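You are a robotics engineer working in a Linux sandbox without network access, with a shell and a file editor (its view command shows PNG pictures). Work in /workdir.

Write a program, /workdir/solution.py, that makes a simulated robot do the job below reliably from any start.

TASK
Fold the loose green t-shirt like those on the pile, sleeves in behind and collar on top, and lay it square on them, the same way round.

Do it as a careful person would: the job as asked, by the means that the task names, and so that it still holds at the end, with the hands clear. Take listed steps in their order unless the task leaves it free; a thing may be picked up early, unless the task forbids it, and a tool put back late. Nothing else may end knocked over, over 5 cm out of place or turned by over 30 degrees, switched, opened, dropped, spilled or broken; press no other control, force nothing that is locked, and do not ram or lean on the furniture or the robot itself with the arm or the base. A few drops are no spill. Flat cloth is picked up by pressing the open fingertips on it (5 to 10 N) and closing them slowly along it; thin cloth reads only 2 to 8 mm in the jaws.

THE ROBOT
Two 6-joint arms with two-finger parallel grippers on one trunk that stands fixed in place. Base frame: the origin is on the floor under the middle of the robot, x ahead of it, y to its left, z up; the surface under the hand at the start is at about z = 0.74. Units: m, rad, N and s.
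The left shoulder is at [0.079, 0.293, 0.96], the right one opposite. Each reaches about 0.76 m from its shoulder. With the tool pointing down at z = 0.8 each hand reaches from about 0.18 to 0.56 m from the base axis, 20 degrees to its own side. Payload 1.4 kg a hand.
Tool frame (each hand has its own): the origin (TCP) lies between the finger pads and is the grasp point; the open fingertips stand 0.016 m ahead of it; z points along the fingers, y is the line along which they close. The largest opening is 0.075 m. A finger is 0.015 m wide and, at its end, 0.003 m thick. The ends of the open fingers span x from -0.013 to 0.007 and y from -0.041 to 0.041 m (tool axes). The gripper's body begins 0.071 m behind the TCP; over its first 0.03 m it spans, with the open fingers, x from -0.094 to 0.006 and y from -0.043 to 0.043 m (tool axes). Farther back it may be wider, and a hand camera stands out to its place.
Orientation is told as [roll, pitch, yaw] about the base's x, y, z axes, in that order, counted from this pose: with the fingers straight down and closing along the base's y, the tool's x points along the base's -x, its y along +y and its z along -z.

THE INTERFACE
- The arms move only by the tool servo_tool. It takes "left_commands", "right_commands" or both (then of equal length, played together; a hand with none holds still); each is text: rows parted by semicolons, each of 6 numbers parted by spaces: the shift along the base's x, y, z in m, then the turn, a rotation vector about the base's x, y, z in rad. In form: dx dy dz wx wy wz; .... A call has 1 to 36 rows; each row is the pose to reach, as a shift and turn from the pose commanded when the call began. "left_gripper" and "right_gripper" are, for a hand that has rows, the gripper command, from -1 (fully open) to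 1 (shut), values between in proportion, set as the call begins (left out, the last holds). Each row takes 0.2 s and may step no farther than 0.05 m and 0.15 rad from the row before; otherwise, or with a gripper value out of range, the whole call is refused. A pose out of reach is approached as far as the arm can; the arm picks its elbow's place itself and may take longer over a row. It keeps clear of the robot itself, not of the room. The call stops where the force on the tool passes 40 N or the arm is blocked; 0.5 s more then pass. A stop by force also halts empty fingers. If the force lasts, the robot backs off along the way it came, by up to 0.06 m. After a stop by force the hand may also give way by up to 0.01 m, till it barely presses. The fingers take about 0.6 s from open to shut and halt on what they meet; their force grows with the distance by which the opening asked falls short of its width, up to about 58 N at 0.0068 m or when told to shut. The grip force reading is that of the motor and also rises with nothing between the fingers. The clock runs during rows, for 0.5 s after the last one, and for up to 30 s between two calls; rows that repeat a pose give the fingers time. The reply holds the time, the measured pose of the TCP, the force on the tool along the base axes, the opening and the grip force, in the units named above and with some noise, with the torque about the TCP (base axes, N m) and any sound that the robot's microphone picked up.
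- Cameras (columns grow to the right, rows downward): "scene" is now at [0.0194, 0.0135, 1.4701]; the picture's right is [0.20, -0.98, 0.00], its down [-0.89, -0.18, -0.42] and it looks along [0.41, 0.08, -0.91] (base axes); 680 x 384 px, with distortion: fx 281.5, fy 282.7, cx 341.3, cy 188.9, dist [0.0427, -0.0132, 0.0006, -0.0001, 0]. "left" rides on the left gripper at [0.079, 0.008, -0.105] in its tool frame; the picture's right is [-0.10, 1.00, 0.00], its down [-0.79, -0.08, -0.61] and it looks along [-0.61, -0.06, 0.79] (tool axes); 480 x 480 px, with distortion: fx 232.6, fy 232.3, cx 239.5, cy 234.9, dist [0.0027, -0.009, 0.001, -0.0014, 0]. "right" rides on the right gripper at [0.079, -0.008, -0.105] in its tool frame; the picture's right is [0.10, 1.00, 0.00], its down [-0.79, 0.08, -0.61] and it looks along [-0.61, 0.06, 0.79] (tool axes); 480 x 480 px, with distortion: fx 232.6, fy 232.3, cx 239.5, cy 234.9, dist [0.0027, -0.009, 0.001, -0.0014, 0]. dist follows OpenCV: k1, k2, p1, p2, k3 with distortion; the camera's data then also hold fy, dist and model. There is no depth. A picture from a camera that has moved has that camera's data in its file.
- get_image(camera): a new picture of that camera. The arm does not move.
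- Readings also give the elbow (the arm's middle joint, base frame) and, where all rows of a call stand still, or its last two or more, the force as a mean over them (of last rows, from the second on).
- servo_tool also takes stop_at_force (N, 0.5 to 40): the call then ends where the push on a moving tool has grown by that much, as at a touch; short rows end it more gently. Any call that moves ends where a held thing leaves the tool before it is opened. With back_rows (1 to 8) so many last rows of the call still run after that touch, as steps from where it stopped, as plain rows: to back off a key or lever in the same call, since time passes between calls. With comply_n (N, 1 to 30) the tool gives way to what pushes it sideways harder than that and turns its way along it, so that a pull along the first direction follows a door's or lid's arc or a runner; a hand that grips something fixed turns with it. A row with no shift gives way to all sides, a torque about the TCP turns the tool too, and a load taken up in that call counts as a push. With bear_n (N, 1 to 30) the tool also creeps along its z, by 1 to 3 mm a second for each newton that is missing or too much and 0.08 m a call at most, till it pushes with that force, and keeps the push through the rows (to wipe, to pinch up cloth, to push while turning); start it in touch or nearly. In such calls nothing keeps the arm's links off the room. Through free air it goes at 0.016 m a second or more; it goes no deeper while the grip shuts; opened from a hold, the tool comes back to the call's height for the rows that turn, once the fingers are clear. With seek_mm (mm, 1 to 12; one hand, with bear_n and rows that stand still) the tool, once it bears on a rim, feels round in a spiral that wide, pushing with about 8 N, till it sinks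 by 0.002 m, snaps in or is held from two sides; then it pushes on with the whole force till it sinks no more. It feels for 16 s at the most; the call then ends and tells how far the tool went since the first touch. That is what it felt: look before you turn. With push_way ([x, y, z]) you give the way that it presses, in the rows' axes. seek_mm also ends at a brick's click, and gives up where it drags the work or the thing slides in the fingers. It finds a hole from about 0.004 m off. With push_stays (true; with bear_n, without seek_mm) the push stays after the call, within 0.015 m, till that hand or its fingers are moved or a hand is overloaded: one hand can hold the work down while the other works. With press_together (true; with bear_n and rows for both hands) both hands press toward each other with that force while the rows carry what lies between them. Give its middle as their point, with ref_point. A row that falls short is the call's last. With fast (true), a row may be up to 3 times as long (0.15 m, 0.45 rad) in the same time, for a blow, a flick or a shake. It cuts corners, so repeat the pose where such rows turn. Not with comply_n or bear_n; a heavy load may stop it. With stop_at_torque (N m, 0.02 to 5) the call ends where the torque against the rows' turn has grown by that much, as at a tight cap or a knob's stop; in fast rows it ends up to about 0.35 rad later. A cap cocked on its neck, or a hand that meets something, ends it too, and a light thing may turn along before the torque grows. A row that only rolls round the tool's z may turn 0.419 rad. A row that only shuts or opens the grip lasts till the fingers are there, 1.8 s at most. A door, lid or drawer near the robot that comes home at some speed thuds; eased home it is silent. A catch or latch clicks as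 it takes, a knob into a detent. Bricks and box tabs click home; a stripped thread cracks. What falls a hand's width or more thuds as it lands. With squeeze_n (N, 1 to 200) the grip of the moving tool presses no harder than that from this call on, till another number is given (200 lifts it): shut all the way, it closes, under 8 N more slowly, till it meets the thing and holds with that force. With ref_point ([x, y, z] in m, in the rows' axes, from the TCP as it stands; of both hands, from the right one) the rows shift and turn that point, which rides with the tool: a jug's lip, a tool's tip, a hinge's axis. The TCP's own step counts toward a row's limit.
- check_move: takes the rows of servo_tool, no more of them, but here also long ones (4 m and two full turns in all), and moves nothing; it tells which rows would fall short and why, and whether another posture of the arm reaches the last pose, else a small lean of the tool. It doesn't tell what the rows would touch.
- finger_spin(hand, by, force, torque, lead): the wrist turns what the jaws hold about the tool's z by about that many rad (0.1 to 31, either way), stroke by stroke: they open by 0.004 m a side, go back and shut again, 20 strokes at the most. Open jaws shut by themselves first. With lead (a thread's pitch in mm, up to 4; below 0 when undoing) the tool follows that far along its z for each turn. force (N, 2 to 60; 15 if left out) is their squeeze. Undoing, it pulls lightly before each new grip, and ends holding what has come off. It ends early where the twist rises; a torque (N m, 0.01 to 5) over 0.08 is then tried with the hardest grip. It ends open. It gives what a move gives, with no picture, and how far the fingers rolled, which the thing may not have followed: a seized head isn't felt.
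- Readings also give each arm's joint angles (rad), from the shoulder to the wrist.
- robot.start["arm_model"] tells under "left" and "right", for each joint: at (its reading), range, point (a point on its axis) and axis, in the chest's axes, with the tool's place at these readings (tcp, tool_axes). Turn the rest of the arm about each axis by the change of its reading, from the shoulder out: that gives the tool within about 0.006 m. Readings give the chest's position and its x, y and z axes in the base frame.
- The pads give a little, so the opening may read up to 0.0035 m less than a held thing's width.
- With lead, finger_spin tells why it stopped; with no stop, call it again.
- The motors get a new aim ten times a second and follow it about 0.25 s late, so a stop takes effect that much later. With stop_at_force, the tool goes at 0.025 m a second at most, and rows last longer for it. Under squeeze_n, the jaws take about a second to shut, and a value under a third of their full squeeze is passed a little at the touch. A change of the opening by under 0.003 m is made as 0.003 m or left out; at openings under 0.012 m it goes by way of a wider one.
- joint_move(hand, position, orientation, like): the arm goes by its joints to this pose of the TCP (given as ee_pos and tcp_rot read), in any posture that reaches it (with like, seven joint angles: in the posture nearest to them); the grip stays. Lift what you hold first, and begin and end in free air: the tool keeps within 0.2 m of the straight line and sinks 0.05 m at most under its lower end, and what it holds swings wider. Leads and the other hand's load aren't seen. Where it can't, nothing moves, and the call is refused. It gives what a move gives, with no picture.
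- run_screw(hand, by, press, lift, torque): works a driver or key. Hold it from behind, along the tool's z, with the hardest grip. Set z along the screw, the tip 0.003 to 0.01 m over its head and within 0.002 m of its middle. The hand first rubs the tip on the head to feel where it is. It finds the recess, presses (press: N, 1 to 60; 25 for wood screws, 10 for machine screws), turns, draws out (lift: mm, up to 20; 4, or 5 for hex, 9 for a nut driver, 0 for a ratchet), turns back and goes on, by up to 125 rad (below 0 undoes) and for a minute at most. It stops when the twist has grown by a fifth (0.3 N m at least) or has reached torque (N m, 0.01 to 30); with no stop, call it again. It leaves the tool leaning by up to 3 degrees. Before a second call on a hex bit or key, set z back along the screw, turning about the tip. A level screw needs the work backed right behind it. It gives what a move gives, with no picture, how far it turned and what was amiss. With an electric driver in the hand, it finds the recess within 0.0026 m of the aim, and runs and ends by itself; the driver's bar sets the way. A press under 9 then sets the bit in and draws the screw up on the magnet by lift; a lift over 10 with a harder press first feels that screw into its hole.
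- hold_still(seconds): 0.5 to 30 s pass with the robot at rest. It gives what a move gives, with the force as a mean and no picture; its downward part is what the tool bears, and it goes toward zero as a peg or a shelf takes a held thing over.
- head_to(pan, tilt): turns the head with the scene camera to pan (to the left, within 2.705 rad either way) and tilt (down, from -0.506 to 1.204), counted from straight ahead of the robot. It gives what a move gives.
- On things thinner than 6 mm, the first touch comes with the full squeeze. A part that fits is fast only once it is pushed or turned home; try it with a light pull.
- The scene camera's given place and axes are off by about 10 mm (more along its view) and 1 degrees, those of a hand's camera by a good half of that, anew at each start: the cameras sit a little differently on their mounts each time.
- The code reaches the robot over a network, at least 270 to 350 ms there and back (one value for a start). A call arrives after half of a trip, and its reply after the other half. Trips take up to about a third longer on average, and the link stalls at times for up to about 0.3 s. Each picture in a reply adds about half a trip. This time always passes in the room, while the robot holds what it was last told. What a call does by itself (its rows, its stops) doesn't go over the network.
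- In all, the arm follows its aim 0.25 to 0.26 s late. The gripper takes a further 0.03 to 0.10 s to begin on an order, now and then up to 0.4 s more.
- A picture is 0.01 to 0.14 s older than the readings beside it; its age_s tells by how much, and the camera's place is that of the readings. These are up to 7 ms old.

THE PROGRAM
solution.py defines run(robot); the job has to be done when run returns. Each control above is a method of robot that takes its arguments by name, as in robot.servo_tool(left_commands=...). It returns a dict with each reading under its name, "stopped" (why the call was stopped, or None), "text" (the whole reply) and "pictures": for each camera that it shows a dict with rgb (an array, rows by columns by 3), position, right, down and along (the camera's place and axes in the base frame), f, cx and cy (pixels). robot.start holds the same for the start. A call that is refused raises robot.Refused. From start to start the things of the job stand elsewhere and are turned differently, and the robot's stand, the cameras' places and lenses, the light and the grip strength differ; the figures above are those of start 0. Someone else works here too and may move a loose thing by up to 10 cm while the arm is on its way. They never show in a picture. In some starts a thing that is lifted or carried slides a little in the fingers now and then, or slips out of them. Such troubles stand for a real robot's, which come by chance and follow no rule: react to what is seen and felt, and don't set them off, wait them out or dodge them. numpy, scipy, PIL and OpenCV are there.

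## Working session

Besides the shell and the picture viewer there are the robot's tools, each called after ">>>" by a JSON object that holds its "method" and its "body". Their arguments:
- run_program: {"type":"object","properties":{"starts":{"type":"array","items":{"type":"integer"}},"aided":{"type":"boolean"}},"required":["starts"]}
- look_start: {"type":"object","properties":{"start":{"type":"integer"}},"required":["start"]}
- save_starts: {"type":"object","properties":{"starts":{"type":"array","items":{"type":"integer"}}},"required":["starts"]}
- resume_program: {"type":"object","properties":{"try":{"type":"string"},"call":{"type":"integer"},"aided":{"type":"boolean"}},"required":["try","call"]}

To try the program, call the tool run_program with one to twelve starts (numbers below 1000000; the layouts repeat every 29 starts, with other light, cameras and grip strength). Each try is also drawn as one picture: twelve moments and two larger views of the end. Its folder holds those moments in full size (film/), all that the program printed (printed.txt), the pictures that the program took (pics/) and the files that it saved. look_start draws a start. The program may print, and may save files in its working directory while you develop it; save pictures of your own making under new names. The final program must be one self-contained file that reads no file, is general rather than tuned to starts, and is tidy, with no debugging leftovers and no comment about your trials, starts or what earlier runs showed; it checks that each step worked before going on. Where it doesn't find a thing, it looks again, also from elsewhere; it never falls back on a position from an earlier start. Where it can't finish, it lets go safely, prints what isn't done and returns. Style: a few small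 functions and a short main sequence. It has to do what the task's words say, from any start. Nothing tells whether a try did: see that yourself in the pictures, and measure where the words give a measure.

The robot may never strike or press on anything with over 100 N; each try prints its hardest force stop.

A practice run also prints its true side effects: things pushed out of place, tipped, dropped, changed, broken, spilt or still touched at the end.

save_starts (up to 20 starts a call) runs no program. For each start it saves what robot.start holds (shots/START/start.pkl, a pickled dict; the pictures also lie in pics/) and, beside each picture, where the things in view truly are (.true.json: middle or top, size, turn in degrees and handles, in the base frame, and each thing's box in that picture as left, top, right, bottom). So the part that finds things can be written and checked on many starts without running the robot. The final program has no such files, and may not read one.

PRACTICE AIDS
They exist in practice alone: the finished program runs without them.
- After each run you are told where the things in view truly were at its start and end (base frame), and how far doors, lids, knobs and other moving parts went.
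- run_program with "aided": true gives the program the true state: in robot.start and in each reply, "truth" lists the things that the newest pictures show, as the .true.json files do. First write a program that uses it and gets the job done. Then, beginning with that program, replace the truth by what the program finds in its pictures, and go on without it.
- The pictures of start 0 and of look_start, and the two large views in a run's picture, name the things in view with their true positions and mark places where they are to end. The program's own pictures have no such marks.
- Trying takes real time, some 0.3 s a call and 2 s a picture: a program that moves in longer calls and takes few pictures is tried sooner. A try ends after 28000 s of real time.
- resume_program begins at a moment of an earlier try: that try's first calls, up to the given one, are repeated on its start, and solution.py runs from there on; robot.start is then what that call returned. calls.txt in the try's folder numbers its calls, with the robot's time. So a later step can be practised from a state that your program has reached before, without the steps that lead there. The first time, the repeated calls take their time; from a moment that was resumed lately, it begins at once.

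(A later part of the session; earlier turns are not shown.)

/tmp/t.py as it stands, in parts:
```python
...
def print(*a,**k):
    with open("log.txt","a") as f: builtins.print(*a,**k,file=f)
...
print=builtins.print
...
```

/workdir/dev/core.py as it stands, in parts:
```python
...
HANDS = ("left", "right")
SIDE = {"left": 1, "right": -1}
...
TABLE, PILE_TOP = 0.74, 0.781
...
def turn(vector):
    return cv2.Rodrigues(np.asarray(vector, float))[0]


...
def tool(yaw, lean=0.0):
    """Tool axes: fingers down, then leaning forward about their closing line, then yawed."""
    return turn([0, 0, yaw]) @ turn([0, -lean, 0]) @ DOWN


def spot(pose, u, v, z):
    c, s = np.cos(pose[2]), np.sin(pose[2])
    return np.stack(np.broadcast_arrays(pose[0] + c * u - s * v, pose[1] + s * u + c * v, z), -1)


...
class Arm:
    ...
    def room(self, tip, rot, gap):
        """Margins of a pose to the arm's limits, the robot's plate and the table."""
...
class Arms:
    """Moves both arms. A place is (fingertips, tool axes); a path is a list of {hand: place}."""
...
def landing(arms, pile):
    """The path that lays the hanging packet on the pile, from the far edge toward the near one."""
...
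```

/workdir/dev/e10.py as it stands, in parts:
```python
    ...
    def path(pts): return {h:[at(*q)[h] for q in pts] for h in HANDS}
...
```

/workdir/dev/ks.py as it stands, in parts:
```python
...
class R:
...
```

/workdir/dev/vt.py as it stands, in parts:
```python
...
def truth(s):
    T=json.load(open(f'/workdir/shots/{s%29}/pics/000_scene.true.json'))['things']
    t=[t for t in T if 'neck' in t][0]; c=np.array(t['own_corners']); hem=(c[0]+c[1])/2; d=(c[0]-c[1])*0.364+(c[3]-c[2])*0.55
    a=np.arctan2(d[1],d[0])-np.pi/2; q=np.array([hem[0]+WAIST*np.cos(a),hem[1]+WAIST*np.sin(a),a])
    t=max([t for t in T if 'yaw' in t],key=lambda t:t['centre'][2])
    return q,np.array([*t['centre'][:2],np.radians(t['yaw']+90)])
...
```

>>> {"method": "run_program", "body": {"starts": [19,15,23,27,5,16,0,18,13,28,6,9], "aided": true}}

```text
start 19: the program ran to its end; ended at 201 s after 82 calls; force stops 0; side effects: none; picture: runs/028_start19/film.png
truly, at the start (base frame, m): green t-shirt middle [0.456, 0.066, 0.742], its own corners (two of the hem, then the upper outer ends) [[0.189, 0.238, 0.742], [0.204, -0.127, 0.743], [0.594, -0.203, 0.743], [0.571, 0.346, 0.743]], the middle of its top edge [0.68, 0.075, 0.742], 100% lying open; folded green t-shirt middle [0.378, -0.414, 0.771], turned -111.0 degrees; folded green t-shirt middle [0.374, -0.406, 0.75], turned -114.0 degrees
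truly, at the end (base frame, m): green t-shirt middle [0.37, -0.387, 0.792], its own corners (two of the hem, then the upper outer ends) [[0.513, -0.342, 0.771], [0.434, -0.463, 0.787], [0.435, -0.389, 0.79], [0.44, -0.356, 0.786]], the middle of its top edge [0.482, -0.444, 0.781], 31% lying open; folded green t-shirt middle [0.371, -0.399, 0.771], turned -116.0 degrees; folded green t-shirt middle [0.368, -0.394, 0.75], turned -118.0 degrees

start 15: the program ran to its end; ended at 176 s after 69 calls; force stops 0; side effects: none; picture: runs/028_start15/film.png
truly, at the start (base frame, m): green t-shirt middle [0.502, 0.075, 0.742], its own corners (two of the hem, then the upper outer ends) [[0.227, 0.232, 0.742], [0.26, -0.131, 0.743], [0.654, -0.187, 0.743], [0.603, 0.36, 0.743]], the middle of its top edge [0.725, 0.095, 0.742], 100% lying open; folded green t-shirt middle [0.395, -0.311, 0.771], turned -107.0 degrees; folded green t-shirt middle [0.391, -0.304, 0.75], turned -110.0 degrees
truly, at the end (base frame, m): green t-shirt middle [0.386, -0.307, 0.795], its own corners (two of the hem, then the upper outer ends) [[0.509, -0.302, 0.788], [0.463, -0.376, 0.791], [0.457, -0.343, 0.797], [0.434, -0.313, 0.793]], the middle of its top edge [0.505, -0.332, 0.784], 31% lying open; folded green t-shirt middle [0.395, -0.311, 0.771], turned -107.0 degrees; folded green t-shirt middle [0.391, -0.304, 0.75], turned -110.0 degrees

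start 23: the program ran to its end; ended at 196 s after 79 calls; force stops 0; side effects: none; picture: runs/028_start23/film.png
truly, at the start (base frame, m): green t-shirt middle [0.516, 0.067, 0.742], its own corners (two of the hem, then the upper outer ends) [[0.235, 0.215, 0.742], [0.282, -0.147, 0.743], [0.677, -0.189, 0.743], [0.607, 0.355, 0.743]], the middle of its top edge [0.738, 0.095, 0.742], 100% lying open; folded green t-shirt middle [0.46, -0.434, 0.771], turned -80.0 degrees; folded green t-shirt middle [0.453, -0.43, 0.75], turned -83.0 degrees
truly, at the end (base frame, m): green t-shirt middle [0.452, -0.426, 0.794], its own corners (two of the hem, then the upper outer ends) [[0.549, -0.338, 0.786], [0.558, -0.442, 0.795], [0.538, -0.403, 0.788], [0.476, -0.418, 0.796]], the middle of its top edge [0.569, -0.39, 0.783], 30% lying open; folded green t-shirt middle [0.457, -0.422, 0.771], turned -77.0 degrees; folded green t-shirt middle [0.451, -0.422, 0.75], turned -79.0 degrees

start 27: the program ran to its end; ended at 169 s after 69 calls; force stops 0; side effects: none; picture: runs/028_start27/film.png
truly, at the start (base frame, m): green t-shirt middle [0.464, 0.091, 0.742], its own corners (two of the hem, then the upper outer ends) [[0.186, 0.244, 0.742], [0.225, -0.118, 0.743], [0.62, -0.168, 0.743], [0.56, 0.377, 0.743]], the middle of its top edge [0.687, 0.115, 0.742], 100% lying open; folded green t-shirt middle [0.358, -0.348, 0.771], turned -102.0 degrees; folded green t-shirt middle [0.353, -0.341, 0.75], turned -104.0 degrees
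truly, at the end (base frame, m): green t-shirt middle [0.354, -0.339, 0.796], its own corners (two of the hem, then the upper outer ends) [[0.49, -0.275, 0.786], [0.439, -0.395, 0.795], [0.406, -0.345, 0.791], [0.404, -0.334, 0.786]], the middle of its top edge [0.468, -0.358, 0.783], 28% lying open; folded green t-shirt middle [0.358, -0.348, 0.771], turned -102.0 degrees; folded green t-shirt middle [0.353, -0.341, 0.75], turned -104.0 degrees

start 5: the program ran to its end; ended at 161 s after 69 calls; force stops 0; side effects: none; picture: runs/028_start5/film.png
truly, at the start (base frame, m): green t-shirt middle [0.555, 0.172, 0.742], its own corners (two of the hem, then the upper outer ends) [[0.329, 0.395, 0.742], [0.269, 0.036, 0.743], [0.634, -0.119, 0.743], [0.726, 0.422, 0.743]], the middle of its top edge [0.776, 0.135, 0.742], 100% lying open; folded green t-shirt middle [0.416, -0.337, 0.771], turned -77.0 degrees; folded green t-shirt middle [0.409, -0.333, 0.75], turned -80.0 degrees
truly, at the end (base frame, m): green t-shirt middle [0.409, -0.336, 0.797], its own corners (two of the hem, then the upper outer ends) [[0.459, -0.223, 0.793], [0.503, -0.352, 0.788], [0.484, -0.31, 0.793], [0.449, -0.336, 0.787]], the middle of its top edge [0.523, -0.294, 0.783], 30% lying open; folded green t-shirt middle [0.416, -0.337, 0.771], turned -77.0 degrees; folded green t-shirt middle [0.409, -0.333, 0.75], turned -80.0 degrees

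start 16: the program ran to its end; ended at 187 s after 79 calls; force stops 0; side effects: none; picture: runs/028_start16/film.png
truly, at the start (base frame, m): green t-shirt middle [0.504, 0.1, 0.742], its own corners (two of the hem, then the upper outer ends) [[0.222, 0.245, 0.742], [0.272, -0.116, 0.743], [0.667, -0.154, 0.743], [0.592, 0.389, 0.743]], the middle of its top edge [0.726, 0.131, 0.742], 100% lying open; folded green t-shirt middle [0.424, -0.391, 0.771], turned -99.0 degrees; folded green t-shirt middle [0.419, -0.385, 0.75], turned -101.0 degrees
truly, at the end (base frame, m): green t-shirt middle [0.417, -0.372, 0.796], its own corners (two of the hem, then the upper outer ends) [[0.517, -0.327, 0.792], [0.498, -0.433, 0.801], [0.486, -0.388, 0.802], [0.463, -0.368, 0.793]], the middle of its top edge [0.538, -0.385, 0.783], 30% lying open; folded green t-shirt middle [0.424, -0.378, 0.771], turned -98.0 degrees; folded green t-shirt middle [0.419, -0.372, 0.75], turned -101.0 degrees

start 0: the program ran to its end; ended at 167 s after 69 calls; force stops 0; side effects: work shirt is still touched; picture: runs/028_start0/film.png
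truly, at the start (base frame, m): green t-shirt middle [0.451, 0.04, 0.742], its own corners (two of the hem, then the upper outer ends) [[0.183, 0.209, 0.742], [0.201, -0.155, 0.743], [0.591, -0.227, 0.743], [0.564, 0.321, 0.743]], the middle of its top edge [0.675, 0.052, 0.742], 100% lying open; folded green t-shirt middle [0.274, -0.411, 0.771], turned -86.0 degrees; folded green t-shirt middle [0.268, -0.406, 0.75], turned -88.0 degrees
truly, at the end (base frame, m): green t-shirt middle [0.27, -0.408, 0.796], its own corners (two of the hem, then the upper outer ends) [[0.395, -0.341, 0.784], [0.36, -0.432, 0.803], [0.333, -0.39, 0.797], [0.316, -0.423, 0.792]], the middle of its top edge [0.388, -0.374, 0.787], 28% lying open; folded green t-shirt middle [0.274, -0.412, 0.771], turned -85.0 degrees; folded green t-shirt middle [0.268, -0.406, 0.75], turned -88.0 degrees

start 18: the program ran to its end; ended at 146 s after 64 calls; force stops 0; side effects: work shirt is still touched; picture: runs/028_start18/film.png
truly, at the start (base frame, m): green t-shirt middle [0.457, 0.045, 0.742], its own corners (two of the hem, then the upper outer ends) [[0.193, 0.221, 0.742], [0.202, -0.144, 0.743], [0.591, -0.226, 0.743], [0.577, 0.323, 0.743]], the middle of its top edge [0.681, 0.051, 0.742], 100% lying open; folded green t-shirt middle [0.295, -0.428, 0.771], turned -68.0 degrees; folded green t-shirt middle [0.287, -0.425, 0.75], turned -71.0 degrees
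truly, at the end (base frame, m): green t-shirt middle [0.381, -0.393, 0.86], its own corners (two of the hem, then the upper outer ends) [[0.391, -0.312, 0.741], [0.403, -0.421, 0.783], [0.381, -0.374, 0.811], [0.386, -0.384, 0.805]], the middle of its top edge [0.416, -0.365, 0.761], 14% lying open; folded green t-shirt middle [0.295, -0.428, 0.771], turned -68.0 degrees; folded green t-shirt middle [0.287, -0.425, 0.75], turned -71.0 degrees
The shirt is not folded on the pile: a hand could not reach its place.

start 13: the program ran to its end; ended at 148 s after 65 calls; force stops 0; side effects: work shirt is still touched; picture: runs/028_start13/film.png
truly, at the start (base frame, m): green t-shirt middle [0.475, -0.047, 0.742], its own corners (two of the hem, then the upper outer ends) [[0.182, 0.076, 0.742], [0.26, -0.281, 0.743], [0.657, -0.288, 0.743], [0.54, 0.248, 0.743]], the middle of its top edge [0.694, 0.0, 0.742], 100% lying open; folded green t-shirt middle [0.288, -0.448, 0.771], turned -90.0 degrees; folded green t-shirt middle [0.282, -0.443, 0.75], turned -93.0 degrees
truly, at the end (base frame, m): green t-shirt middle [0.354, -0.446, 0.82], its own corners (two of the hem, then the upper outer ends) [[0.409, -0.383, 0.742], [0.41, -0.496, 0.776], [0.385, -0.44, 0.796], [0.376, -0.464, 0.796]], the middle of its top edge [0.419, -0.451, 0.744], 19% lying open; folded green t-shirt middle [0.288, -0.448, 0.771], turned -90.0 degrees; folded green t-shirt middle [0.282, -0.443, 0.75], turned -93.0 degrees
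The shirt is not folded on the pile: a hand could not reach its place.

start 28: the program ran to its end; ended at 164 s after 70 calls; force stops 0; side effects: none; picture: runs/028_start28/film.png
truly, at the start (base frame, m): green t-shirt middle [0.455, 0.061, 0.742], its own corners (two of the hem, then the upper outer ends) [[0.183, 0.225, 0.742], [0.209, -0.138, 0.743], [0.601, -0.204, 0.743], [0.562, 0.344, 0.743]], the middle of its top edge [0.679, 0.077, 0.742], 100% lying open; folded green t-shirt middle [0.405, -0.43, 0.771], turned -69.0 degrees; folded green t-shirt middle [0.397, -0.427, 0.75], turned -71.0 degrees
truly, at the end (base frame, m): green t-shirt middle [0.395, -0.433, 0.793], its own corners (two of the hem, then the upper outer ends) [[0.476, -0.316, 0.787], [0.494, -0.416, 0.797], [0.454, -0.405, 0.794], [0.445, -0.4, 0.787]], the middle of its top edge [0.51, -0.386, 0.783], 30% lying open; folded green t-shirt middle [0.404, -0.43, 0.771], turned -69.0 degrees; folded green t-shirt middle [0.397, -0.427, 0.75], turned -71.0 degrees

start 6: the program ran to its end; ended at 46 s after 24 calls; force stops 0; side effects: work shirt is still touched; picture: runs/028_start6/film.png
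truly, at the start (base frame, m): green t-shirt middle [0.486, 0.037, 0.742], its own corners (two of the hem, then the upper outer ends) [[0.193, 0.158, 0.742], [0.272, -0.198, 0.743], [0.669, -0.203, 0.743], [0.55, 0.332, 0.743]], the middle of its top edge [0.704, 0.086, 0.742], 100% lying open; folded green t-shirt middle [0.365, -0.396, 0.771], turned -60.0 degrees; folded green t-shirt middle [0.357, -0.394, 0.75], turned -63.0 degrees
truly, at the end (base frame, m): green t-shirt middle [0.438, 0.131, 0.742], its own corners (two of the hem, then the upper outer ends) [[0.181, -0.035, 0.742], [0.517, -0.175, 0.742], [0.738, 0.159, 0.742], [0.224, 0.335, 0.741]], the middle of its top edge [0.508, 0.338, 0.742], 100% lying open; folded green t-shirt middle [0.365, -0.396, 0.771], turned -60.0 degrees; folded green t-shirt middle [0.357, -0.394, 0.75], turned -63.0 degrees
The shirt is not folded on the pile: a hand could not reach its place.

start 9: the program ran to its end; ended at 170 s after 72 calls; force stops 0; side effects: none; picture: runs/028_start9/film.png
truly, at the start (base frame, m): green t-shirt middle [0.465, 0.067, 0.742], its own corners (two of the hem, then the upper outer ends) [[0.187, 0.22, 0.742], [0.227, -0.143, 0.743], [0.621, -0.192, 0.743], [0.561, 0.354, 0.743]], the middle of its top edge [0.688, 0.092, 0.742], 100% lying open; folded green t-shirt middle [0.316, -0.299, 0.771], turned -95.0 degrees; folded green t-shirt middle [0.311, -0.293, 0.75], turned -97.0 degrees
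truly, at the end (base frame, m): green t-shirt middle [0.308, -0.296, 0.797], its own corners (two of the hem, then the upper outer ends) [[0.408, -0.224, 0.783], [0.398, -0.348, 0.795], [0.371, -0.287, 0.805], [0.36, -0.296, 0.787]], the middle of its top edge [0.431, -0.302, 0.783], 29% lying open; folded green t-shirt middle [0.316, -0.299, 0.771], turned -95.0 degrees; folded green t-shirt middle [0.311, -0.293, 0.75], turned -97.0 degrees
```

```bash
cd /workdir/dev; cp core.py core_028.py; sed -i 's/if m and m\[1\]==.get_i.:/if m and m[1]=="get_i":/' wid.py; python3 end.py 28 19 15 23 27 5 16 0 28 9;  python3 wid.py 28 19 15 23 27 5 16 0 28 9 18 13| awk 'length>0' ; for s in 18 13 6; do echo == $s; grep -v "truth\|pile \[" ../runs/028_start$s/log.txt | tail -7 | cut -c1-420; done; grep -h note ../runs/028_start*/log.txt | paste - - - - - -
```

```text
 19 c (  -6   10  11) top 36 neck ( 119    8   0) hem ( 103  113 -10) (  85  -30   6) slv  32 | v@-80  115/-100 @0  129/-101 @75  125/-111 far 114
 15 c ( -10    1  14) top 36 neck ( 111   12   3) hem ( 106   42   7) (  84  -42  10) slv  22 | v@-80  111/-103 @0  124/-112 @75  115/-109 far 114
 23 c (  -6   -3  13) top 37 neck ( 116    6   2) hem ( 109   61   5) (  94  -42  14) slv  -1 | v@-80  122/-111 @0  124/-118 @75  125/-110 far 118
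 27 c (  -6    8  15) top 40 neck ( 110   13   2) hem ( 114   99   5) (  89  -29  14) slv  10 | v@-80  112/ -95 @0  124/-101 @75  130/-104 far 110
  5 c (  -7    3  16) top 41 neck ( 114   18   2) hem (  68  101  12) (  81  -34   7) slv -17 | v@-80  119/-105 @0  121/-110 @75  128/-113 far 118
 16 c (  -8    5  15) top 41 neck ( 114    9   2) hem (  85   63  11) (  81  -44  20) slv  17 | v@-80  113/-104 @0  120/-115 @75  124/-114 far 115
  0 c (  -4    4  15) top 44 neck ( 117   28   6) hem ( 127   60   3) (  84  -27  22) slv -31 | v@-80  121/-102 @0  123/ -98 @75  131/ -98 far 122
 28 c (  -9    0  12) top 40 neck ( 115    3   2) hem ( 108   81   6) (  89  -19  16) slv   8 | v@-80  129/-107 @0  131/-112 @75  136/-102 far 118
  9 c (  -8    2  16) top 40 neck ( 115    7   2) hem (  85   83   2) (  86  -42  14) slv -10 | v@-80  111/-100 @0  114/-106 @75  125/-109 far 109
 19  71 0.75 |  98 -116 =214 |  98 -125 =222 |  98 -113 =211 | 103 -103 =206 | 102  -97 =199  neck    7 hem   98  -60 slv  -19   47 top 25
 19  31 0.88 |  94 -115 =210 | 102 -114 =216 | 103 -103 =205 | 101  -98 =200 |  97 -100 =197  neck   -2 hem   69  -50 slv  -13   44 top 24
 19  31  0.9 |  97 -111 =208 | 104 -111 =215 | 104 -101 =205 | 102  -98 =200 |  97  -99 =196  neck   -2 hem   72  -47 slv  -13   44 top 24
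 15  81 0.98 |  96 -104 =200 | 102  -98 =200 | 104 -103 =207 | 104 -106 =210 | 107 -110 =217  neck   12 hem   38  -28 slv  -37   35 top 21
 15  28  1.0 |  96 -152 =248 |  98  -98 =196 | 100  -98 =198 | 102 -102 =204 | 105 -108 =213  neck   10 hem   38  -30 slv  -37   32 top 20
 23  82  1.0 |  97 -101 =198 |  97  -96 =193 |  98  -95 =193 |  98  -99 =196 | 104 -102 =207  neck    1 hem   41  -27 slv  -53   51 top 23
 23  30  1.0 |  96  -99 =195 |  96  -96 =192 |  97  -92 =189 |  97  -97 =194 | 100 -102 =203  neck   -3 hem   43  -26 slv  -51   47 top 23
 27  84 0.98 |  96 -101 =196 |  99  -93 =192 |  94  -95 =189 |  95  -98 =193 | 100 -100 =200  neck   10 hem   40  -35 slv  -44   36 top 32
 27  29 0.99 |  99  -96 =195 |  97  -98 =195 |  92  -93 =186 |  94  -93 =187 |  97  -98 =195  neck    7 hem   43  -36 slv  -41   36 top 32
  5  83  1.0 |  96  -98 =193 |  99  -98 =197 | 100  -99 =199 |  99 -100 =199 |  99 -100 =200  neck    4 hem   43  -31 slv  -58   43 top 25
  5  29  1.0 |  95  -98 =193 |  98  -98 =196 |  98  -96 =194 |  97  -97 =194 |  97 -100 =197  neck    2 hem   44  -30 slv  -57   42 top 25
 16  82  1.0 |  96 -101 =197 | 100  -98 =199 | 101 -103 =204 | 103 -103 =206 | 103 -104 =207  neck   11 hem   34  -31 slv  -39   40 top 25
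 16  29  1.0 |  96  -98 =194 |  98  -97 =195 |  99 -100 =198 | 100  -99 =200 | 101 -104 =205  neck    8 hem   35  -31 slv  -39   39 top 24
  0  85 0.99 |  99 -107 =206 | 100 -101 =202 |  99  -97 =196 |  98  -99 =197 |  97  -97 =195  neck   10 hem   42  -50 slv  -47   43 top 25
  0  29  1.0 | 100 -104 =204 |  98  -99 =197 |  97  -95 =192 |  96  -97 =192 |  94  -97 =191  neck    3 hem   41  -53 slv  -49   40 top 24
 28  82 0.98 | 102 -103 =205 | 100 -100 =200 |  97 -100 =197 |  96  -99 =196 | 102  -99 =201  neck    9 hem   54  -26 slv  -50   35 top 25
 28  29  1.0 | 101 -102 =204 |  96  -97 =193 |  96  -96 =193 |  96  -96 =192 |  99  -99 =198  neck    3 hem   52  -29 slv  -50   33 top 24
  9  82 0.96 |  97  -96 =193 |  98  -99 =196 |  98  -96 =194 |  99 -101 =200 | 100 -100 =200  neck    2 hem   45  -36 slv  -31   37 top 25
  9  29  1.0 |  97 -154 =251 |  95  -96 =191 |  96  -92 =187 |  97  -97 =194 |  98 -100 =197  neck    1 hem   46  -37 slv  -31   33 top 24
  9  29  1.0 |  97 -153 =250 |  95  -97 =192 |  96  -92 =188 |  97  -97 =194 |  98 -100 =199  neck    1 hem   46  -38 slv  -31   33 top 24
 18  83 0.98 |  94  -97 =190 |  99  -96 =195 |  97  -98 =195 |  99 -103 =201 | 105 -100 =205  neck   12 hem   41  -31 slv  -44   42 top 25
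 18  29 0.99 |  93  -95 =188 |  97  -95 =193 |  95  -96 =191 |  97 -100 =198 | 102  -98 =199  neck    7 hem   40  -33 slv  -45   39 top 22
 13  84 0.97 | 100 -105 =205 |  99  -96 =195 |  98 -100 =198 |  99  -99 =198 | 102 -102 =204  neck   13 hem   39  -48 slv  -44   29 top 33
 13  29 0.99 |  98 -105 =203 |  98  -96 =194 |  98  -98 =196 |  98  -98 =196 | 100 -102 =202  neck    8 hem   36  -53 slv  -45   25 top 30
== 18
59 servo fold_onto_pile/pinch/press/stay t=130.3  | l n6 [0.431 0.076 0.747] e[ 5 -5 -7] w[-2 -1 -1] F[-3.2, 2.1, 8.9] gap 0.0648 | r n6 [ 0.484 -0.031  0.748] e[ -2   2 -14] w[1 0 0] F[0.0, -0.8, 6.2] gap 0.0646
60 servo fold_onto_pile/pinch/stay t=136.2  | l n1 [0.435 0.071 0.747] e[ 4 -4  0] w[-1 -1  0] F[-1.8, 0.5, 8.9] gap 0.0084 | r n1 [ 0.486 -0.027  0.747] e[ 2  4 -1] w[2 0 0] F[-0.6, -1.7, 9.8] gap 0.008
61 servo fold_onto_pile t=137.7  | l n3 [0.423 0.079 0.767] e[ -9   8 -10] w[2 2 0] F[-1.1, 1.0, -0.5] gap 0.008 | r n3 [ 0.479 -0.029  0.771] e[ -1  -6 -11] w[-2  0  1] F[3.6, 1.6, -1.2] gap 0.0072
62 servo fold_onto_pile t=143.0  | l n22 [ 0.374 -0.332  1.037] e[1 2 1] w[-1  0  0] F[1.1, -0.6, 0.0] gap 0.0074 | r n22 [ 0.414 -0.444  1.046] e[-1  1 -1] w[ 0  1 -1] F[-0.2, 0.1, 0.6] gap 0.007
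63 get_i fold_onto_pile t=None 
64 servo fold_onto_pile t=146.3  | l n32 [ 0.334 -0.352  0.941] e[132  33 137] w[  23 -106   23] F[0.7, -3.5, -0.8] gap 0.0074 | r n32 [ 0.374 -0.466  0.949] e[118  52 136] w[ 37 -78   1] F[0.2, -1.1, -0.3] gap 0.007
      >> left hand out of reach, approached as far as the arm can: row 8 (row 8: the arm would meet the other arm; short by 0.007 m and 0.017 rad)
== 13
60 servo fold_onto_pile/pinch/press/stay t=130.9  | l n6 [0.423 0.073 0.76 ] e[  5  -4 -10] w[-2 -2 -1] F[-1.4, 1.6, 8.4] gap 0.0649 | r n6 [ 0.491 -0.036  0.744] e[  1   1 -11] w[0 0 0] F[-1.8, -2.7, 7.5] gap 0.0644
61 servo fold_onto_pile/pinch/stay t=136.7  | l n1 [0.428 0.067 0.761] e[ 5 -5  0] w[-1 -1 -1] F[-0.7, 0.5, 9.0] gap 0.0065 | r n1 [ 0.492 -0.031  0.743] e[ 1  4 -1] w[1 0 0] F[2.2, -1.2, 10.8] gap 0.0082
62 servo fold_onto_pile t=138.1  | l n3 [0.414 0.075 0.78 ] e[-10   8 -13] w[2 3 1] F[0.1, -0.3, -1.8] gap 0.0063 | r n3 [ 0.486 -0.029  0.767] e[  0  -4 -11] w[-2  0  0] F[0.7, 0.8, -1.2] gap 0.0078
63 servo fold_onto_pile t=143.8  | l n24 [ 0.376 -0.387  1.062] e[2 3 1] w[-1  1  0] F[-1.4, 5.7, -0.5] gap 0.0051 | r n24 [ 0.41  -0.505  1.039] e[ 0 -1 -1] w[-1  1 -1] F[-0.5, 1.9, -0.8] gap 0.0075
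64 get_i fold_onto_pile t=None 
65 servo fold_onto_pile t=147.7  | l n26 [ 0.278 -0.395  0.906] e[ 88 -13  81] w[ -1 -68  10] F[0.3, -5.5, -1.7] gap 0.0049 | r n26 [ 0.31  -0.502  0.893] e[85  2 79] w[  3 -54  -1] F[-0.4, 1.5, 0.5] gap 0.0073
      >> left hand out of reach, approached as far as the arm can: row 12 (row 12: the arm would meet the other arm; short by 0.009 m and 0.035 rad)
== 6
19 get_iH calibrate t=None 
   note right [ 0.7  0.8 -6.1]
20 servo slide/hover t=36.1  | l n14 [0.607 0.218 0.775] e[ 2 -1  0] w[0 0 1] F[-5.5, 0.7, 0.2] gap 0.0028 | r n14 [ 0.312 -0.158  0.777] e[ 0 -1 -1] w[0 0 0] F[-1.7, -1.4, 0.5] gap 0.0012
21 get_i slide/hover/moved t=None 
22 servo slide/press t=38.4  | l n4 [0.605 0.221 0.753] e[-1  1  1] w[0 0 0] F[0.7, 0.1, 1.2] gap 0.0028 | r n4 [ 0.312 -0.156  0.755] e[0 0 0] w[0 0 0] F[0.8, 0.7, 0.5] gap 0.0012
23 servo slide/press/stay t=40.5  | l n6 [0.605 0.22  0.743] e[  0   0 -10] w[0 0 0] F[1.9, 0.0, 10.8] gap 0.0018 | r n6 [ 0.312 -0.157  0.744] e[  0   0 -11] w[0 0 0] F[1.5, -0.4, 11.5] gap 0.0012
24 servo slide t=45.4  | l n19 [0.336 0.326 0.741] e[15 -3 -3] w[-2 -3  0] F[4.0, 0.8, 5.7] gap 0.0018 | r n19 [ 0.574 -0.116  0.733] e[-37 -26   5] w[-6  9 -4] F[-10.4, -5.8, 20.6] gap 0.0016
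   note left [ 1.1 -2.1 -0.3]	   note right [-1.1 -1.7 -4.2]	   note left [ 0.7 -0.6 -0.6]	   note right [-1.1 -1.  -5.3]	   note left [ 0.9 -0.9  0.5]	   note right [-1.4  0.1 -4.8]
   note left [-0.1  1.6  4.4]	   note right [-6.2  0.  -5.2]	   note left [-0.5  2.   4. ]	   note right [-5.3 -0.3 -4.2]	   note left [0.7 2.  2.6]	   note right [-5.7  0.1 -3.3]
   note left [-1.4 -2.1  1.3]	   note right [-2.8 -0.8  6.6]	   note left [-1.8 -1.1 -0. ]	   note right None	   note left [-1.8 -0.1  0.5]	   note right [-3.7 -0.2  5.7]
   note left [ 4.2  0.1 -3.1]	   note right [ 1.4 -1.9  0.1]	   note left [ 3.9  1.3 -3.7]	   note right [ 2.  -1.3 -0.9]	   note left [ 3.8  1.6 -2.3]	   note right [ 1.2 -0.4  0.4]
   note left [ 0.5  0.2 -0.5]	   note right [-1.6 -1.8 -1.1]	   note left [ 0.4  0.7 -1.3]	   note right [-0.5 -1.8 -0.7]	   note left [ 1.6  0.9 -2. ]	   note right [-0.9 -0.5 -0.1]
   note left [-2.2 -2.1  5.4]	   note right [ 1.9 -0.6 -1.8]	   note left [-2.5 -1.5  5.4]	   note right [ 3.  -0.8 -1.4]	   note left [-2.5 -1.9  5.8]	   note right [ 2.6  0.4 -1. ]
   note left [ 0.6  0.5 -5.1]	   note right [-0.8 -3.2  2. ]	   note left [ 0.2  0.9 -5.8]	   note right [-0.7 -1.5  2.4]	   note left [ 0.3  1.2 -5.8]	   note right [-1.2 -1.9  4.3]
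   note left [-3.3 -3.8 -5.2]	   note right [ 1.9 -0.5  0.3]	   note left [-3.5 -2.5 -5.9]	   note right [ 2.7 -0.  -0.7]	   note left [-2.2 -1.9 -5.7]	   note right [1.9 1.2 0.5]
   note left [0.5 0.3 2.7]	   note right [-4.1 -0.9  3.7]	   note left [0.2 1.  2. ]	   note right [-3.1 -1.8  4.7]	   note left [0.3 1.5 2.5]	   note right [-3.8 -1.5  4.5]
   note left [ 7.6  2.  -0. ]	   note right [-0.5 -2.1  4.6]	   note left [ 7.3  2.4 -0.9]	   note right [-0.4 -2.1  3.9]	   note left [ 7.2  2.7 -0.1]	   note right [-1.3 -1.5  3.5]
   note left [-0.6 -1.3 -0.2]	   note right [ 0.9  0.3 -6.2]	   note left [-0.8 -0.2 -0.1]	   note right [ 1.   1.  -6.7]	   note left [-0.7 -0.6  0.8]	   note right [ 0.7  0.8 -6.1]
   note left [ 0.2 -0.1 -3.4]	   note right [-6.1  0.4  2.8]	   note left [ 0.   0.3 -3.9]	   note right [-4.9 -0.5  3. ]	   note left [ 1.1  0.3 -5.2]	   note right [-5.5  0.6  2.7]
```

View /workdir/dev/m.png

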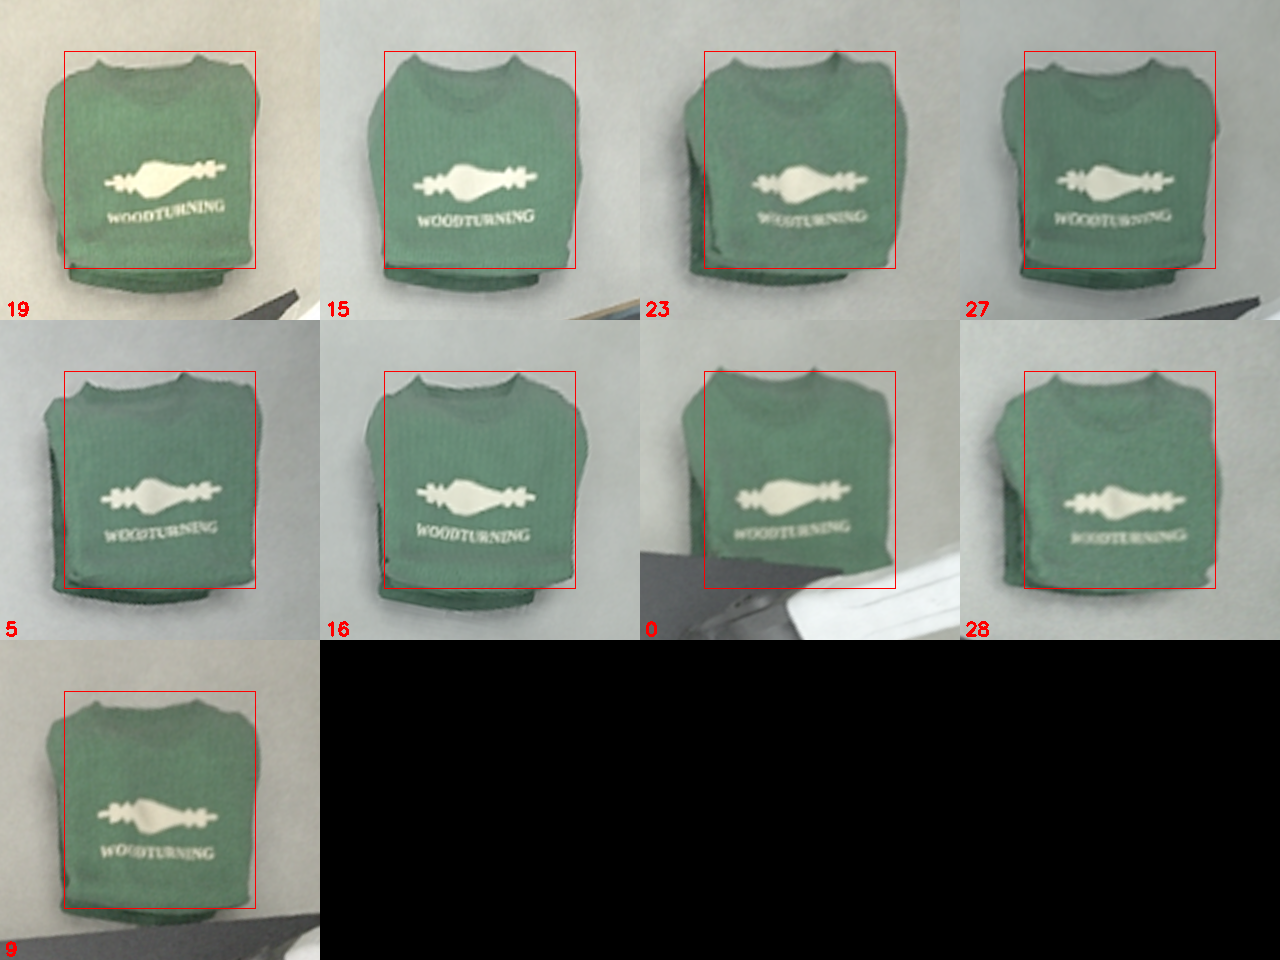

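```bash
cd /workdir/dev; cat body.py | head -30; python3 - <<'EOF'
import sys; sys.path.insert(0,'/workdir/dev')
from core import *
import ks,vt
np.set_printoptions(suppress=True,linewidth=200,precision=3)
for n in (0,18,13,21,26,11):
    r=ks.R(n); a=Arms(r); a.model=r.model; pile=vt.truth(n)[1]
    print(n,pile[:2],np.degrees(pile[2]).round())
    for row in landing(a,pile):
        l,rr=row['left'],row['right']; fw=np.array([np.cos(pile[2]),np.sin(pile[2]),0])
        m=a.model['left'].room(*l,0.025); m2=a.model['right'].room(*rr,0.025)
        print('   ',l[0],'tilt %.2f'%np.arctan2(rr[1][:,2]@fw,-rr[1][2,2]),'L',m.argmin(),round(m.min()*1000),'R',m2.argmin(),round(m2.min()*1000))
EOF
python3 -c "
import cv2,glob,numpy as np
T=[]
for s in (0,18,13):
    F=sorted(glob.glob(f'/workdir/runs/028_start{s}/film/*')); T.append(np.hstack([cv2.resize(cv2.imread(f),(680,384)) for f in F[-3:]]))
cv2.imwrite('/workdir/dev/m.png',np.vstack(T))"
```

```text
import json,re,sys; sys.path.insert(0,'/workdir/dev')
from core import *
P=json.load(open('/workdir/runs/023_start6/probe.json')); xs=np.arange(0.34,0.115,-0.01); D=[]
def joints(hand,tip,rot):
    wrist=tip-rot@[0.044,0,0.1824]-shoulder(hand); out=wrist*[1,1,0]/np.hypot(*wrist[:2])
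    dip=np.arctan2(rot[2,2],rot[:,2]@out); w4=wrist-0.074*(np.cos(dip)*out+np.sin(dip)*UP)
    x,z=w4@out-0.02,w4[2]; span=np.hypot(x,z); fa=np.arctan2(z,x)-np.arccos(np.clip((span**2-0.0062)/(0.504*span),-1,1))
    el=w4-0.252*(np.cos(fa)*out+np.sin(fa)*UP)
    return [p+shoulder(hand) for p in (el,w4,wrist)]
for p in P:
    R=np.array(p['R']); m=re.search(r'row ([\d, ]+) \(row \d+: ([^;]*)',p['t'])
    bad=set(map(int,m[1].split(','))) if m else set()
    if 1 in bad: continue
    k=26
    while k-1 in bad: k-=1
    if k<=3: continue
    first=min(bad) if bad else 26
    D.append(dict(h=p['h'],y=p['y'],z=p['z'],R=R,xok=xs[k-4],end=k==26,why=m[2] if m and first==k else '?'))
if __name__=='__main__':
  print(len(D))
  for h in HANDS:
    rows=[]
    for d in D:
        if d['h']!=h or d['end']: continue
        tip=np.array([d['xok']-0.005,d['y'],d['z']]); r=room(h,tip,d['R'],0.025); el,w4,w5=joints(h,tip,d['R'])
        rows.append((r[4:12].min(),r[4:12].argmin(),r[1:4].min(),d['why'][:28],tip.round(3),el.round(3),w4.round(3),w5.round(3)))
    rows.sort(key=lambda r:r[0]); print(h,len(rows))
    for r in rows[::3]: print('%.3f %d %.3f'%r[:3],*r[3:])
0 [ 0.274 -0.411] 4.0
    [ 0.377 -0.347  1.041] tilt 1.20 L 1 -6 R 0 14
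    [ 0.377 -0.347  1.001] tilt 1.15 L 0 -1 R 0 15
    [ 0.357 -0.349  0.971] tilt 1.00 L 0 -1 R 0 15
    [ 0.318 -0.351  0.926] tilt 0.80 L 0 -1 R 0 15
    [ 0.272 -0.351  0.881] tilt 0.55 L 0 -1 R 0 16
    [ 0.21  -0.348  0.831] tilt -0.00 L 1 -11 R 0 15
    [ 0.18  -0.348  0.816] tilt -0.30 L 1 -15 R 0 13
    [ 0.18  -0.348  0.803] tilt -0.30 L 5 -18 R 0 14
18 [ 0.295 -0.428] 22.0
    [ 0.368 -0.338  1.041] tilt 1.20 L 1 -39 R 2 5
    [ 0.368 -0.338  1.001] tilt 1.20 L 1 -28 R 0 7
    [ 0.349 -0.345  0.971] tilt 1.20 L 1 -26 R 0 8
    [ 0.312 -0.36   0.926] tilt 1.20 L 1 -29 R 0 9
    [ 0.269 -0.373  0.881] tilt -0.00 L 1 -42 R 0 6
    [ 0.209 -0.391  0.831] tilt -0.30 L 1 -35 R 0 8
    [ 0.18  -0.399  0.816] tilt -0.30 L 9 -47 R 0 9
    [ 0.18  -0.399  0.803] tilt -0.30 L 9 -49 R 0 9
13 [ 0.288 -0.448] 0.0
    [ 0.388 -0.391  1.041] tilt 1.20 L 1 -31 R 0 12
    [ 0.388 -0.391  1.001] tilt 1.20 L 1 -20 R 0 14
    [ 0.368 -0.391  0.971] tilt 1.20 L 1 -9 R 0 15
    [ 0.328 -0.391  0.926] tilt 1.10 L 0 -1 R 0 16
    [ 0.283 -0.387  0.881] tilt 0.95 L 0 -1 R 0 17
    [ 0.221 -0.381  0.831] tilt 0.10 L 1 -30 R 0 13
    [ 0.191 -0.378  0.816] tilt -0.00 L 1 -28 R 0 14
    [ 0.191 -0.378  0.803] tilt -0.30 L 1 -39 R 0 11
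21 [ 0.309 -0.29 ] 9.0
    [ 0.399 -0.218  1.041] tilt 0.40 L 0 -1 R 0 6
    [ 0.399 -0.218  1.001] tilt 0.20 L 0 -1 R 2 2
    [ 0.379 -0.221  0.971] tilt 0.10 L 0 0 R 2 5
    [ 0.34  -0.227  0.926] tilt -0.00 L 0 3 R 0 10
    [ 0.295 -0.231  0.881] tilt -0.00 L 0 6 R 0 15
    [ 0.232 -0.234  0.831] tilt -0.00 L 0 8 R 0 22
    [ 0.202 -0.236  0.816] tilt -0.30 L 5 0 R 0 20
    [ 0.202 -0.236  0.803] tilt -0.30 L 5 0 R 0 20
26 [ 0.311 -0.365] 19.0
    [ 0.387 -0.279  1.041] tilt 1.00 L 0 -1 R 0 9
    [ 0.387 -0.279  1.001] tilt 0.80 L 0 -1 R 0 9
    [ 0.368 -0.285  0.971] tilt 0.65 L 0 -1 R 0 9
    [ 0.33  -0.298  0.926] tilt 0.20 L 0 -1 R 0 7
    [ 0.286 -0.309  0.881] tilt -0.00 L 0 -1 R 0 9
    [ 0.226 -0.323  0.831] tilt -0.20 L 9 0 R 0 12
    [ 0.196 -0.33   0.816] tilt -0.30 L 9 -25 R 0 13
    [ 0.196 -0.33   0.803] tilt -0.30 L 9 -25 R 0 13
11 [ 0.328 -0.374] 34.0
    [ 0.379 -0.271  1.041] tilt 1.20 L 1 -26 R 0 6
    [ 0.379 -0.271  1.001] tilt 1.20 L 1 -15 R 0 8
    [ 0.362 -0.282  0.971] tilt 1.20 L 1 -16 R 0 8
    [ 0.329 -0.304  0.926] tilt 0.20 L 1 -23 R 2 -1
    [ 0.29  -0.326  0.881] tilt -0.15 L 1 -8 R 2 0
    [ 0.235 -0.356  0.831] tilt -0.30 L 9 -22 R 0 8
    [ 0.208 -0.37   0.816] tilt -0.30 L 9 -47 R 0 9
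    [ 0.208 -0.37   0.803] tilt -0.30 L 9 -47 R 0 9
```

View /workdir/dev/m.png

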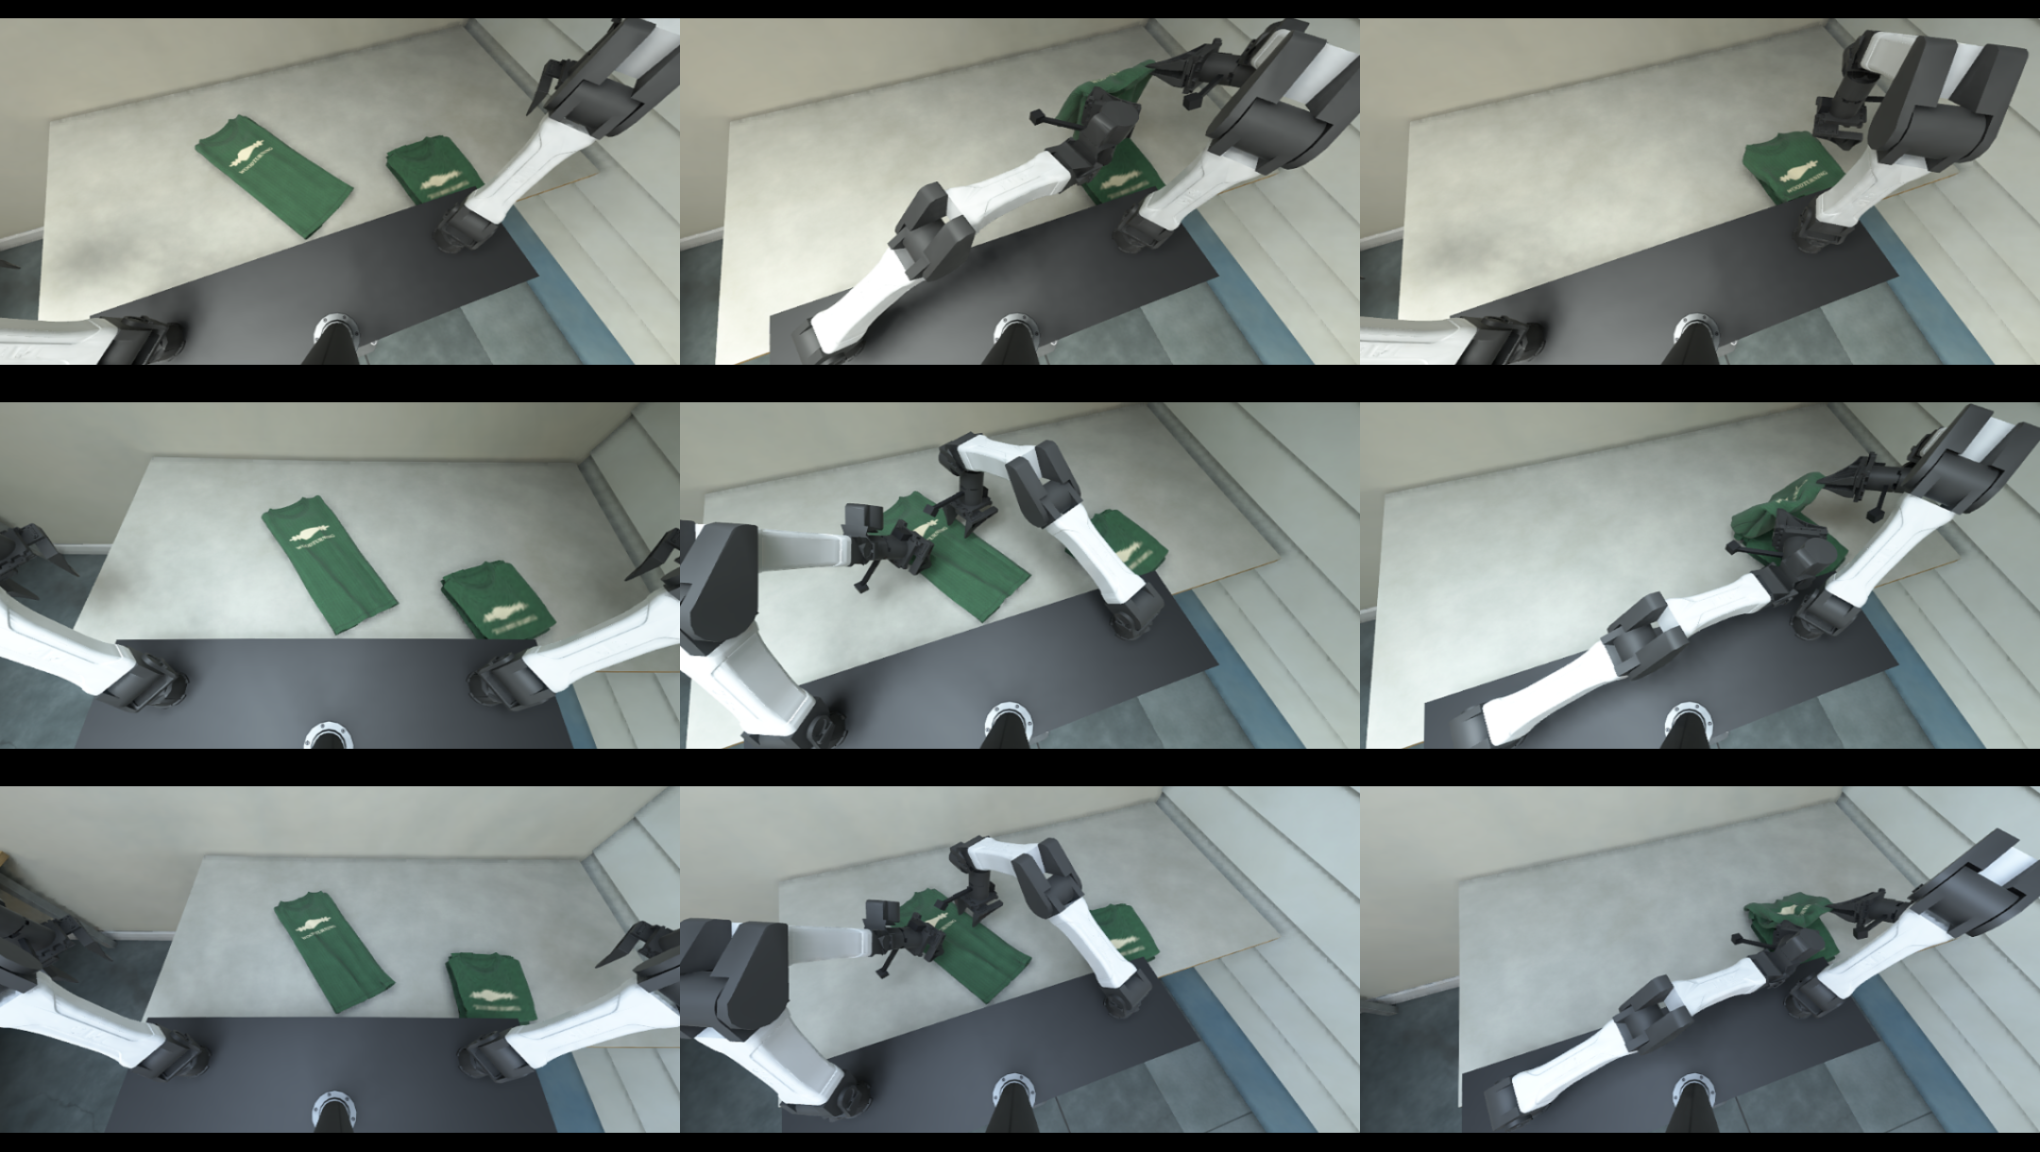

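```bash
cd /workdir/dev; cat > map.py <<'EOF'
import sys; sys.path.insert(0,'/workdir/dev')
from core import *
import ks,vt
def short(models,pile,cap):
    out=[]
    for u,z,toe,taut in ((0.1,0.26,0.1,-0.005),(-0.005,0.1,0.07,0),(-0.097,0.022,0,0.008)):
        best=-1
        for tilt in np.arange(-0.3,cap+0.01,0.1):
            about=turn(tilt*np.array([np.sin(pile[2]),-np.cos(pile[2]),0])); m=[]
            for h,lean in zip(HANDS,(0.7,-0.25)):
                r=models[h].room(spot(pile,u,SIDE[h]*(0.062+taut),PILE_TOP+z),about@tool(pile[2]-np.pi/2,lean+SIDE[h]*toe),0.025); m.append(r[1:].min())
            best=max(best,min(m))
        out.append(best)
    return np.array(out)
if __name__=='__main__':
  for n in range(29):
    r=ks.R(n); pile=vt.truth(n)[1]; row=f"{n:2} {pile[0]:.3f} {pile[1]:.3f} {np.degrees(pile[2]):3.0f} near {min(spot(pile,-0.122,np.array([-.11,.11]),0)[:,0]):.3f} short {(short(r.model,pile,0.8)*1000).round()}"
    for al in (0,0.26,0.52):
        for d in np.arange(0,0.35,0.01):
            p=np.r_[spot(pile,d*np.sin(al),d*np.cos(al),0)[:2],pile[2]]
            if short(r.model,p,0.8).min()>-0.005: row+=f" | {d:.2f} ({p[0]:.2f},{p[1]:.2f})"; break
        else: row+=' |  none'
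    print(row)
EOF
python3 map.py
```

```text
 0 0.274 -0.411   4 near 0.145 short [-44.  15. -21.] |  none | 0.11 (0.29,-0.30) | 0.07 (0.30,-0.35)
 1 0.444 -0.317  -4 near 0.315 short [-52.  59.  54.] | 0.08 (0.45,-0.24) | 0.14 (0.49,-0.18) |  none
 2 0.428 -0.303  13 near 0.284 short [-23.  54.  47.] | 0.03 (0.42,-0.27) | 0.03 (0.43,-0.27) | 0.04 (0.44,-0.26)
 3 0.418 -0.345   1 near 0.294 short [-56.  41.  46.] | 0.08 (0.42,-0.27) | 0.10 (0.44,-0.25) |  none
 4 0.427 -0.472  21 near 0.274 short [-154. -120. -130.] | 0.17 (0.37,-0.31) | 0.18 (0.41,-0.29) | 0.21 (0.46,-0.26)
 5 0.416 -0.337  13 near 0.272 short [-23.  48.  42.] | 0.03 (0.41,-0.31) | 0.03 (0.42,-0.31) | 0.04 (0.43,-0.30)
 6 0.365 -0.396  30 near 0.204 short [-69. -40. -39.] |  none |  none | 0.08 (0.36,-0.32)
 7 0.423 -0.335  13 near 0.279 short [-36.  33.  31.] | 0.04 (0.41,-0.30) | 0.05 (0.42,-0.29) | 0.06 (0.44,-0.28)
 8 0.398 -0.412  30 near 0.237 short [-88. -55. -59.] |  none | 0.10 (0.37,-0.32) | 0.10 (0.40,-0.31)
 9 0.316 -0.299  -5 near 0.185 short [22. 66. 22.] | 0.00 (0.32,-0.30) | 0.00 (0.32,-0.30) | 0.00 (0.32,-0.30)
10 0.402 -0.302   6 near 0.269 short [ 0. 88. 64.] | 0.00 (0.40,-0.30) | 0.00 (0.40,-0.30) | 0.00 (0.40,-0.30)
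11 0.328 -0.374  34 near 0.165 short [-50.  -5. -47.] |  none |  none |  none
12 0.464 -0.288 -17 near 0.315 short [-66.  55.  54.] |  none |  none |  none
13 0.288 -0.448   0 near 0.166 short [-71.  -5. -27.] | 0.08 (0.29,-0.37) | 0.10 (0.31,-0.35) | 0.13 (0.35,-0.34)
14 0.360 -0.545 -11 near 0.219 short [-201. -110.  -70.] | 0.31 (0.42,-0.24) |  none |  none
15 0.395 -0.311 -17 near 0.246 short [-46.  72.  34.] | 0.10 (0.42,-0.22) |  none |  none
16 0.424 -0.391  -9 near 0.286 short [-104.    6.   34.] | 0.18 (0.45,-0.21) |  none |  none
17 0.400 -0.306  -7 near 0.266 short [-21.  83.  63.] | 0.03 (0.40,-0.28) | 0.04 (0.41,-0.27) | 0.11 (0.47,-0.22)
18 0.295 -0.428  22 near 0.141 short [-67. -35. -50.] |  none |  none | 0.34 (0.34,-0.09)
19 0.378 -0.414 -21 near 0.225 short [-112.    8.   16.] | 0.28 (0.48,-0.15) |  none |  none
20 0.472 -0.345  -4 near 0.343 short [-89.  19.  41.] | 0.15 (0.48,-0.20) |  none |  none
21 0.309 -0.290   9 near 0.171 short [48. 54. -0.] | 0.00 (0.31,-0.29) | 0.00 (0.31,-0.29) | 0.00 (0.31,-0.29)
22 0.355 -0.370  10 near 0.216 short [-30.  33.  17.] | 0.03 (0.35,-0.34) | 0.04 (0.36,-0.33) | 0.04 (0.37,-0.33)
23 0.460 -0.434  10 near 0.321 short [-142.  -72.  -56.] | 0.17 (0.43,-0.27) | 0.22 (0.48,-0.21) |  none
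24 0.411 -0.358  -1 near 0.287 short [-57.  40.  45.] | 0.08 (0.41,-0.28) | 0.10 (0.44,-0.26) |  none
25 0.317 -0.401  -5 near 0.186 short [-56.  31.  10.] | 0.07 (0.32,-0.33) | 0.09 (0.35,-0.32) | 0.14 (0.40,-0.29)
26 0.311 -0.365  19 near 0.160 short [-17.  16. -25.] |  none |  none | 0.11 (0.33,-0.26)
27 0.358 -0.348 -12 near 0.216 short [-57.  57.  22.] | 0.09 (0.38,-0.26) | 0.17 (0.43,-0.20) |  none
28 0.405 -0.430  21 near 0.252 short [-97. -62. -68.] | 0.11 (0.37,-0.33) | 0.11 (0.39,-0.32) | 0.13 (0.42,-0.30)
```

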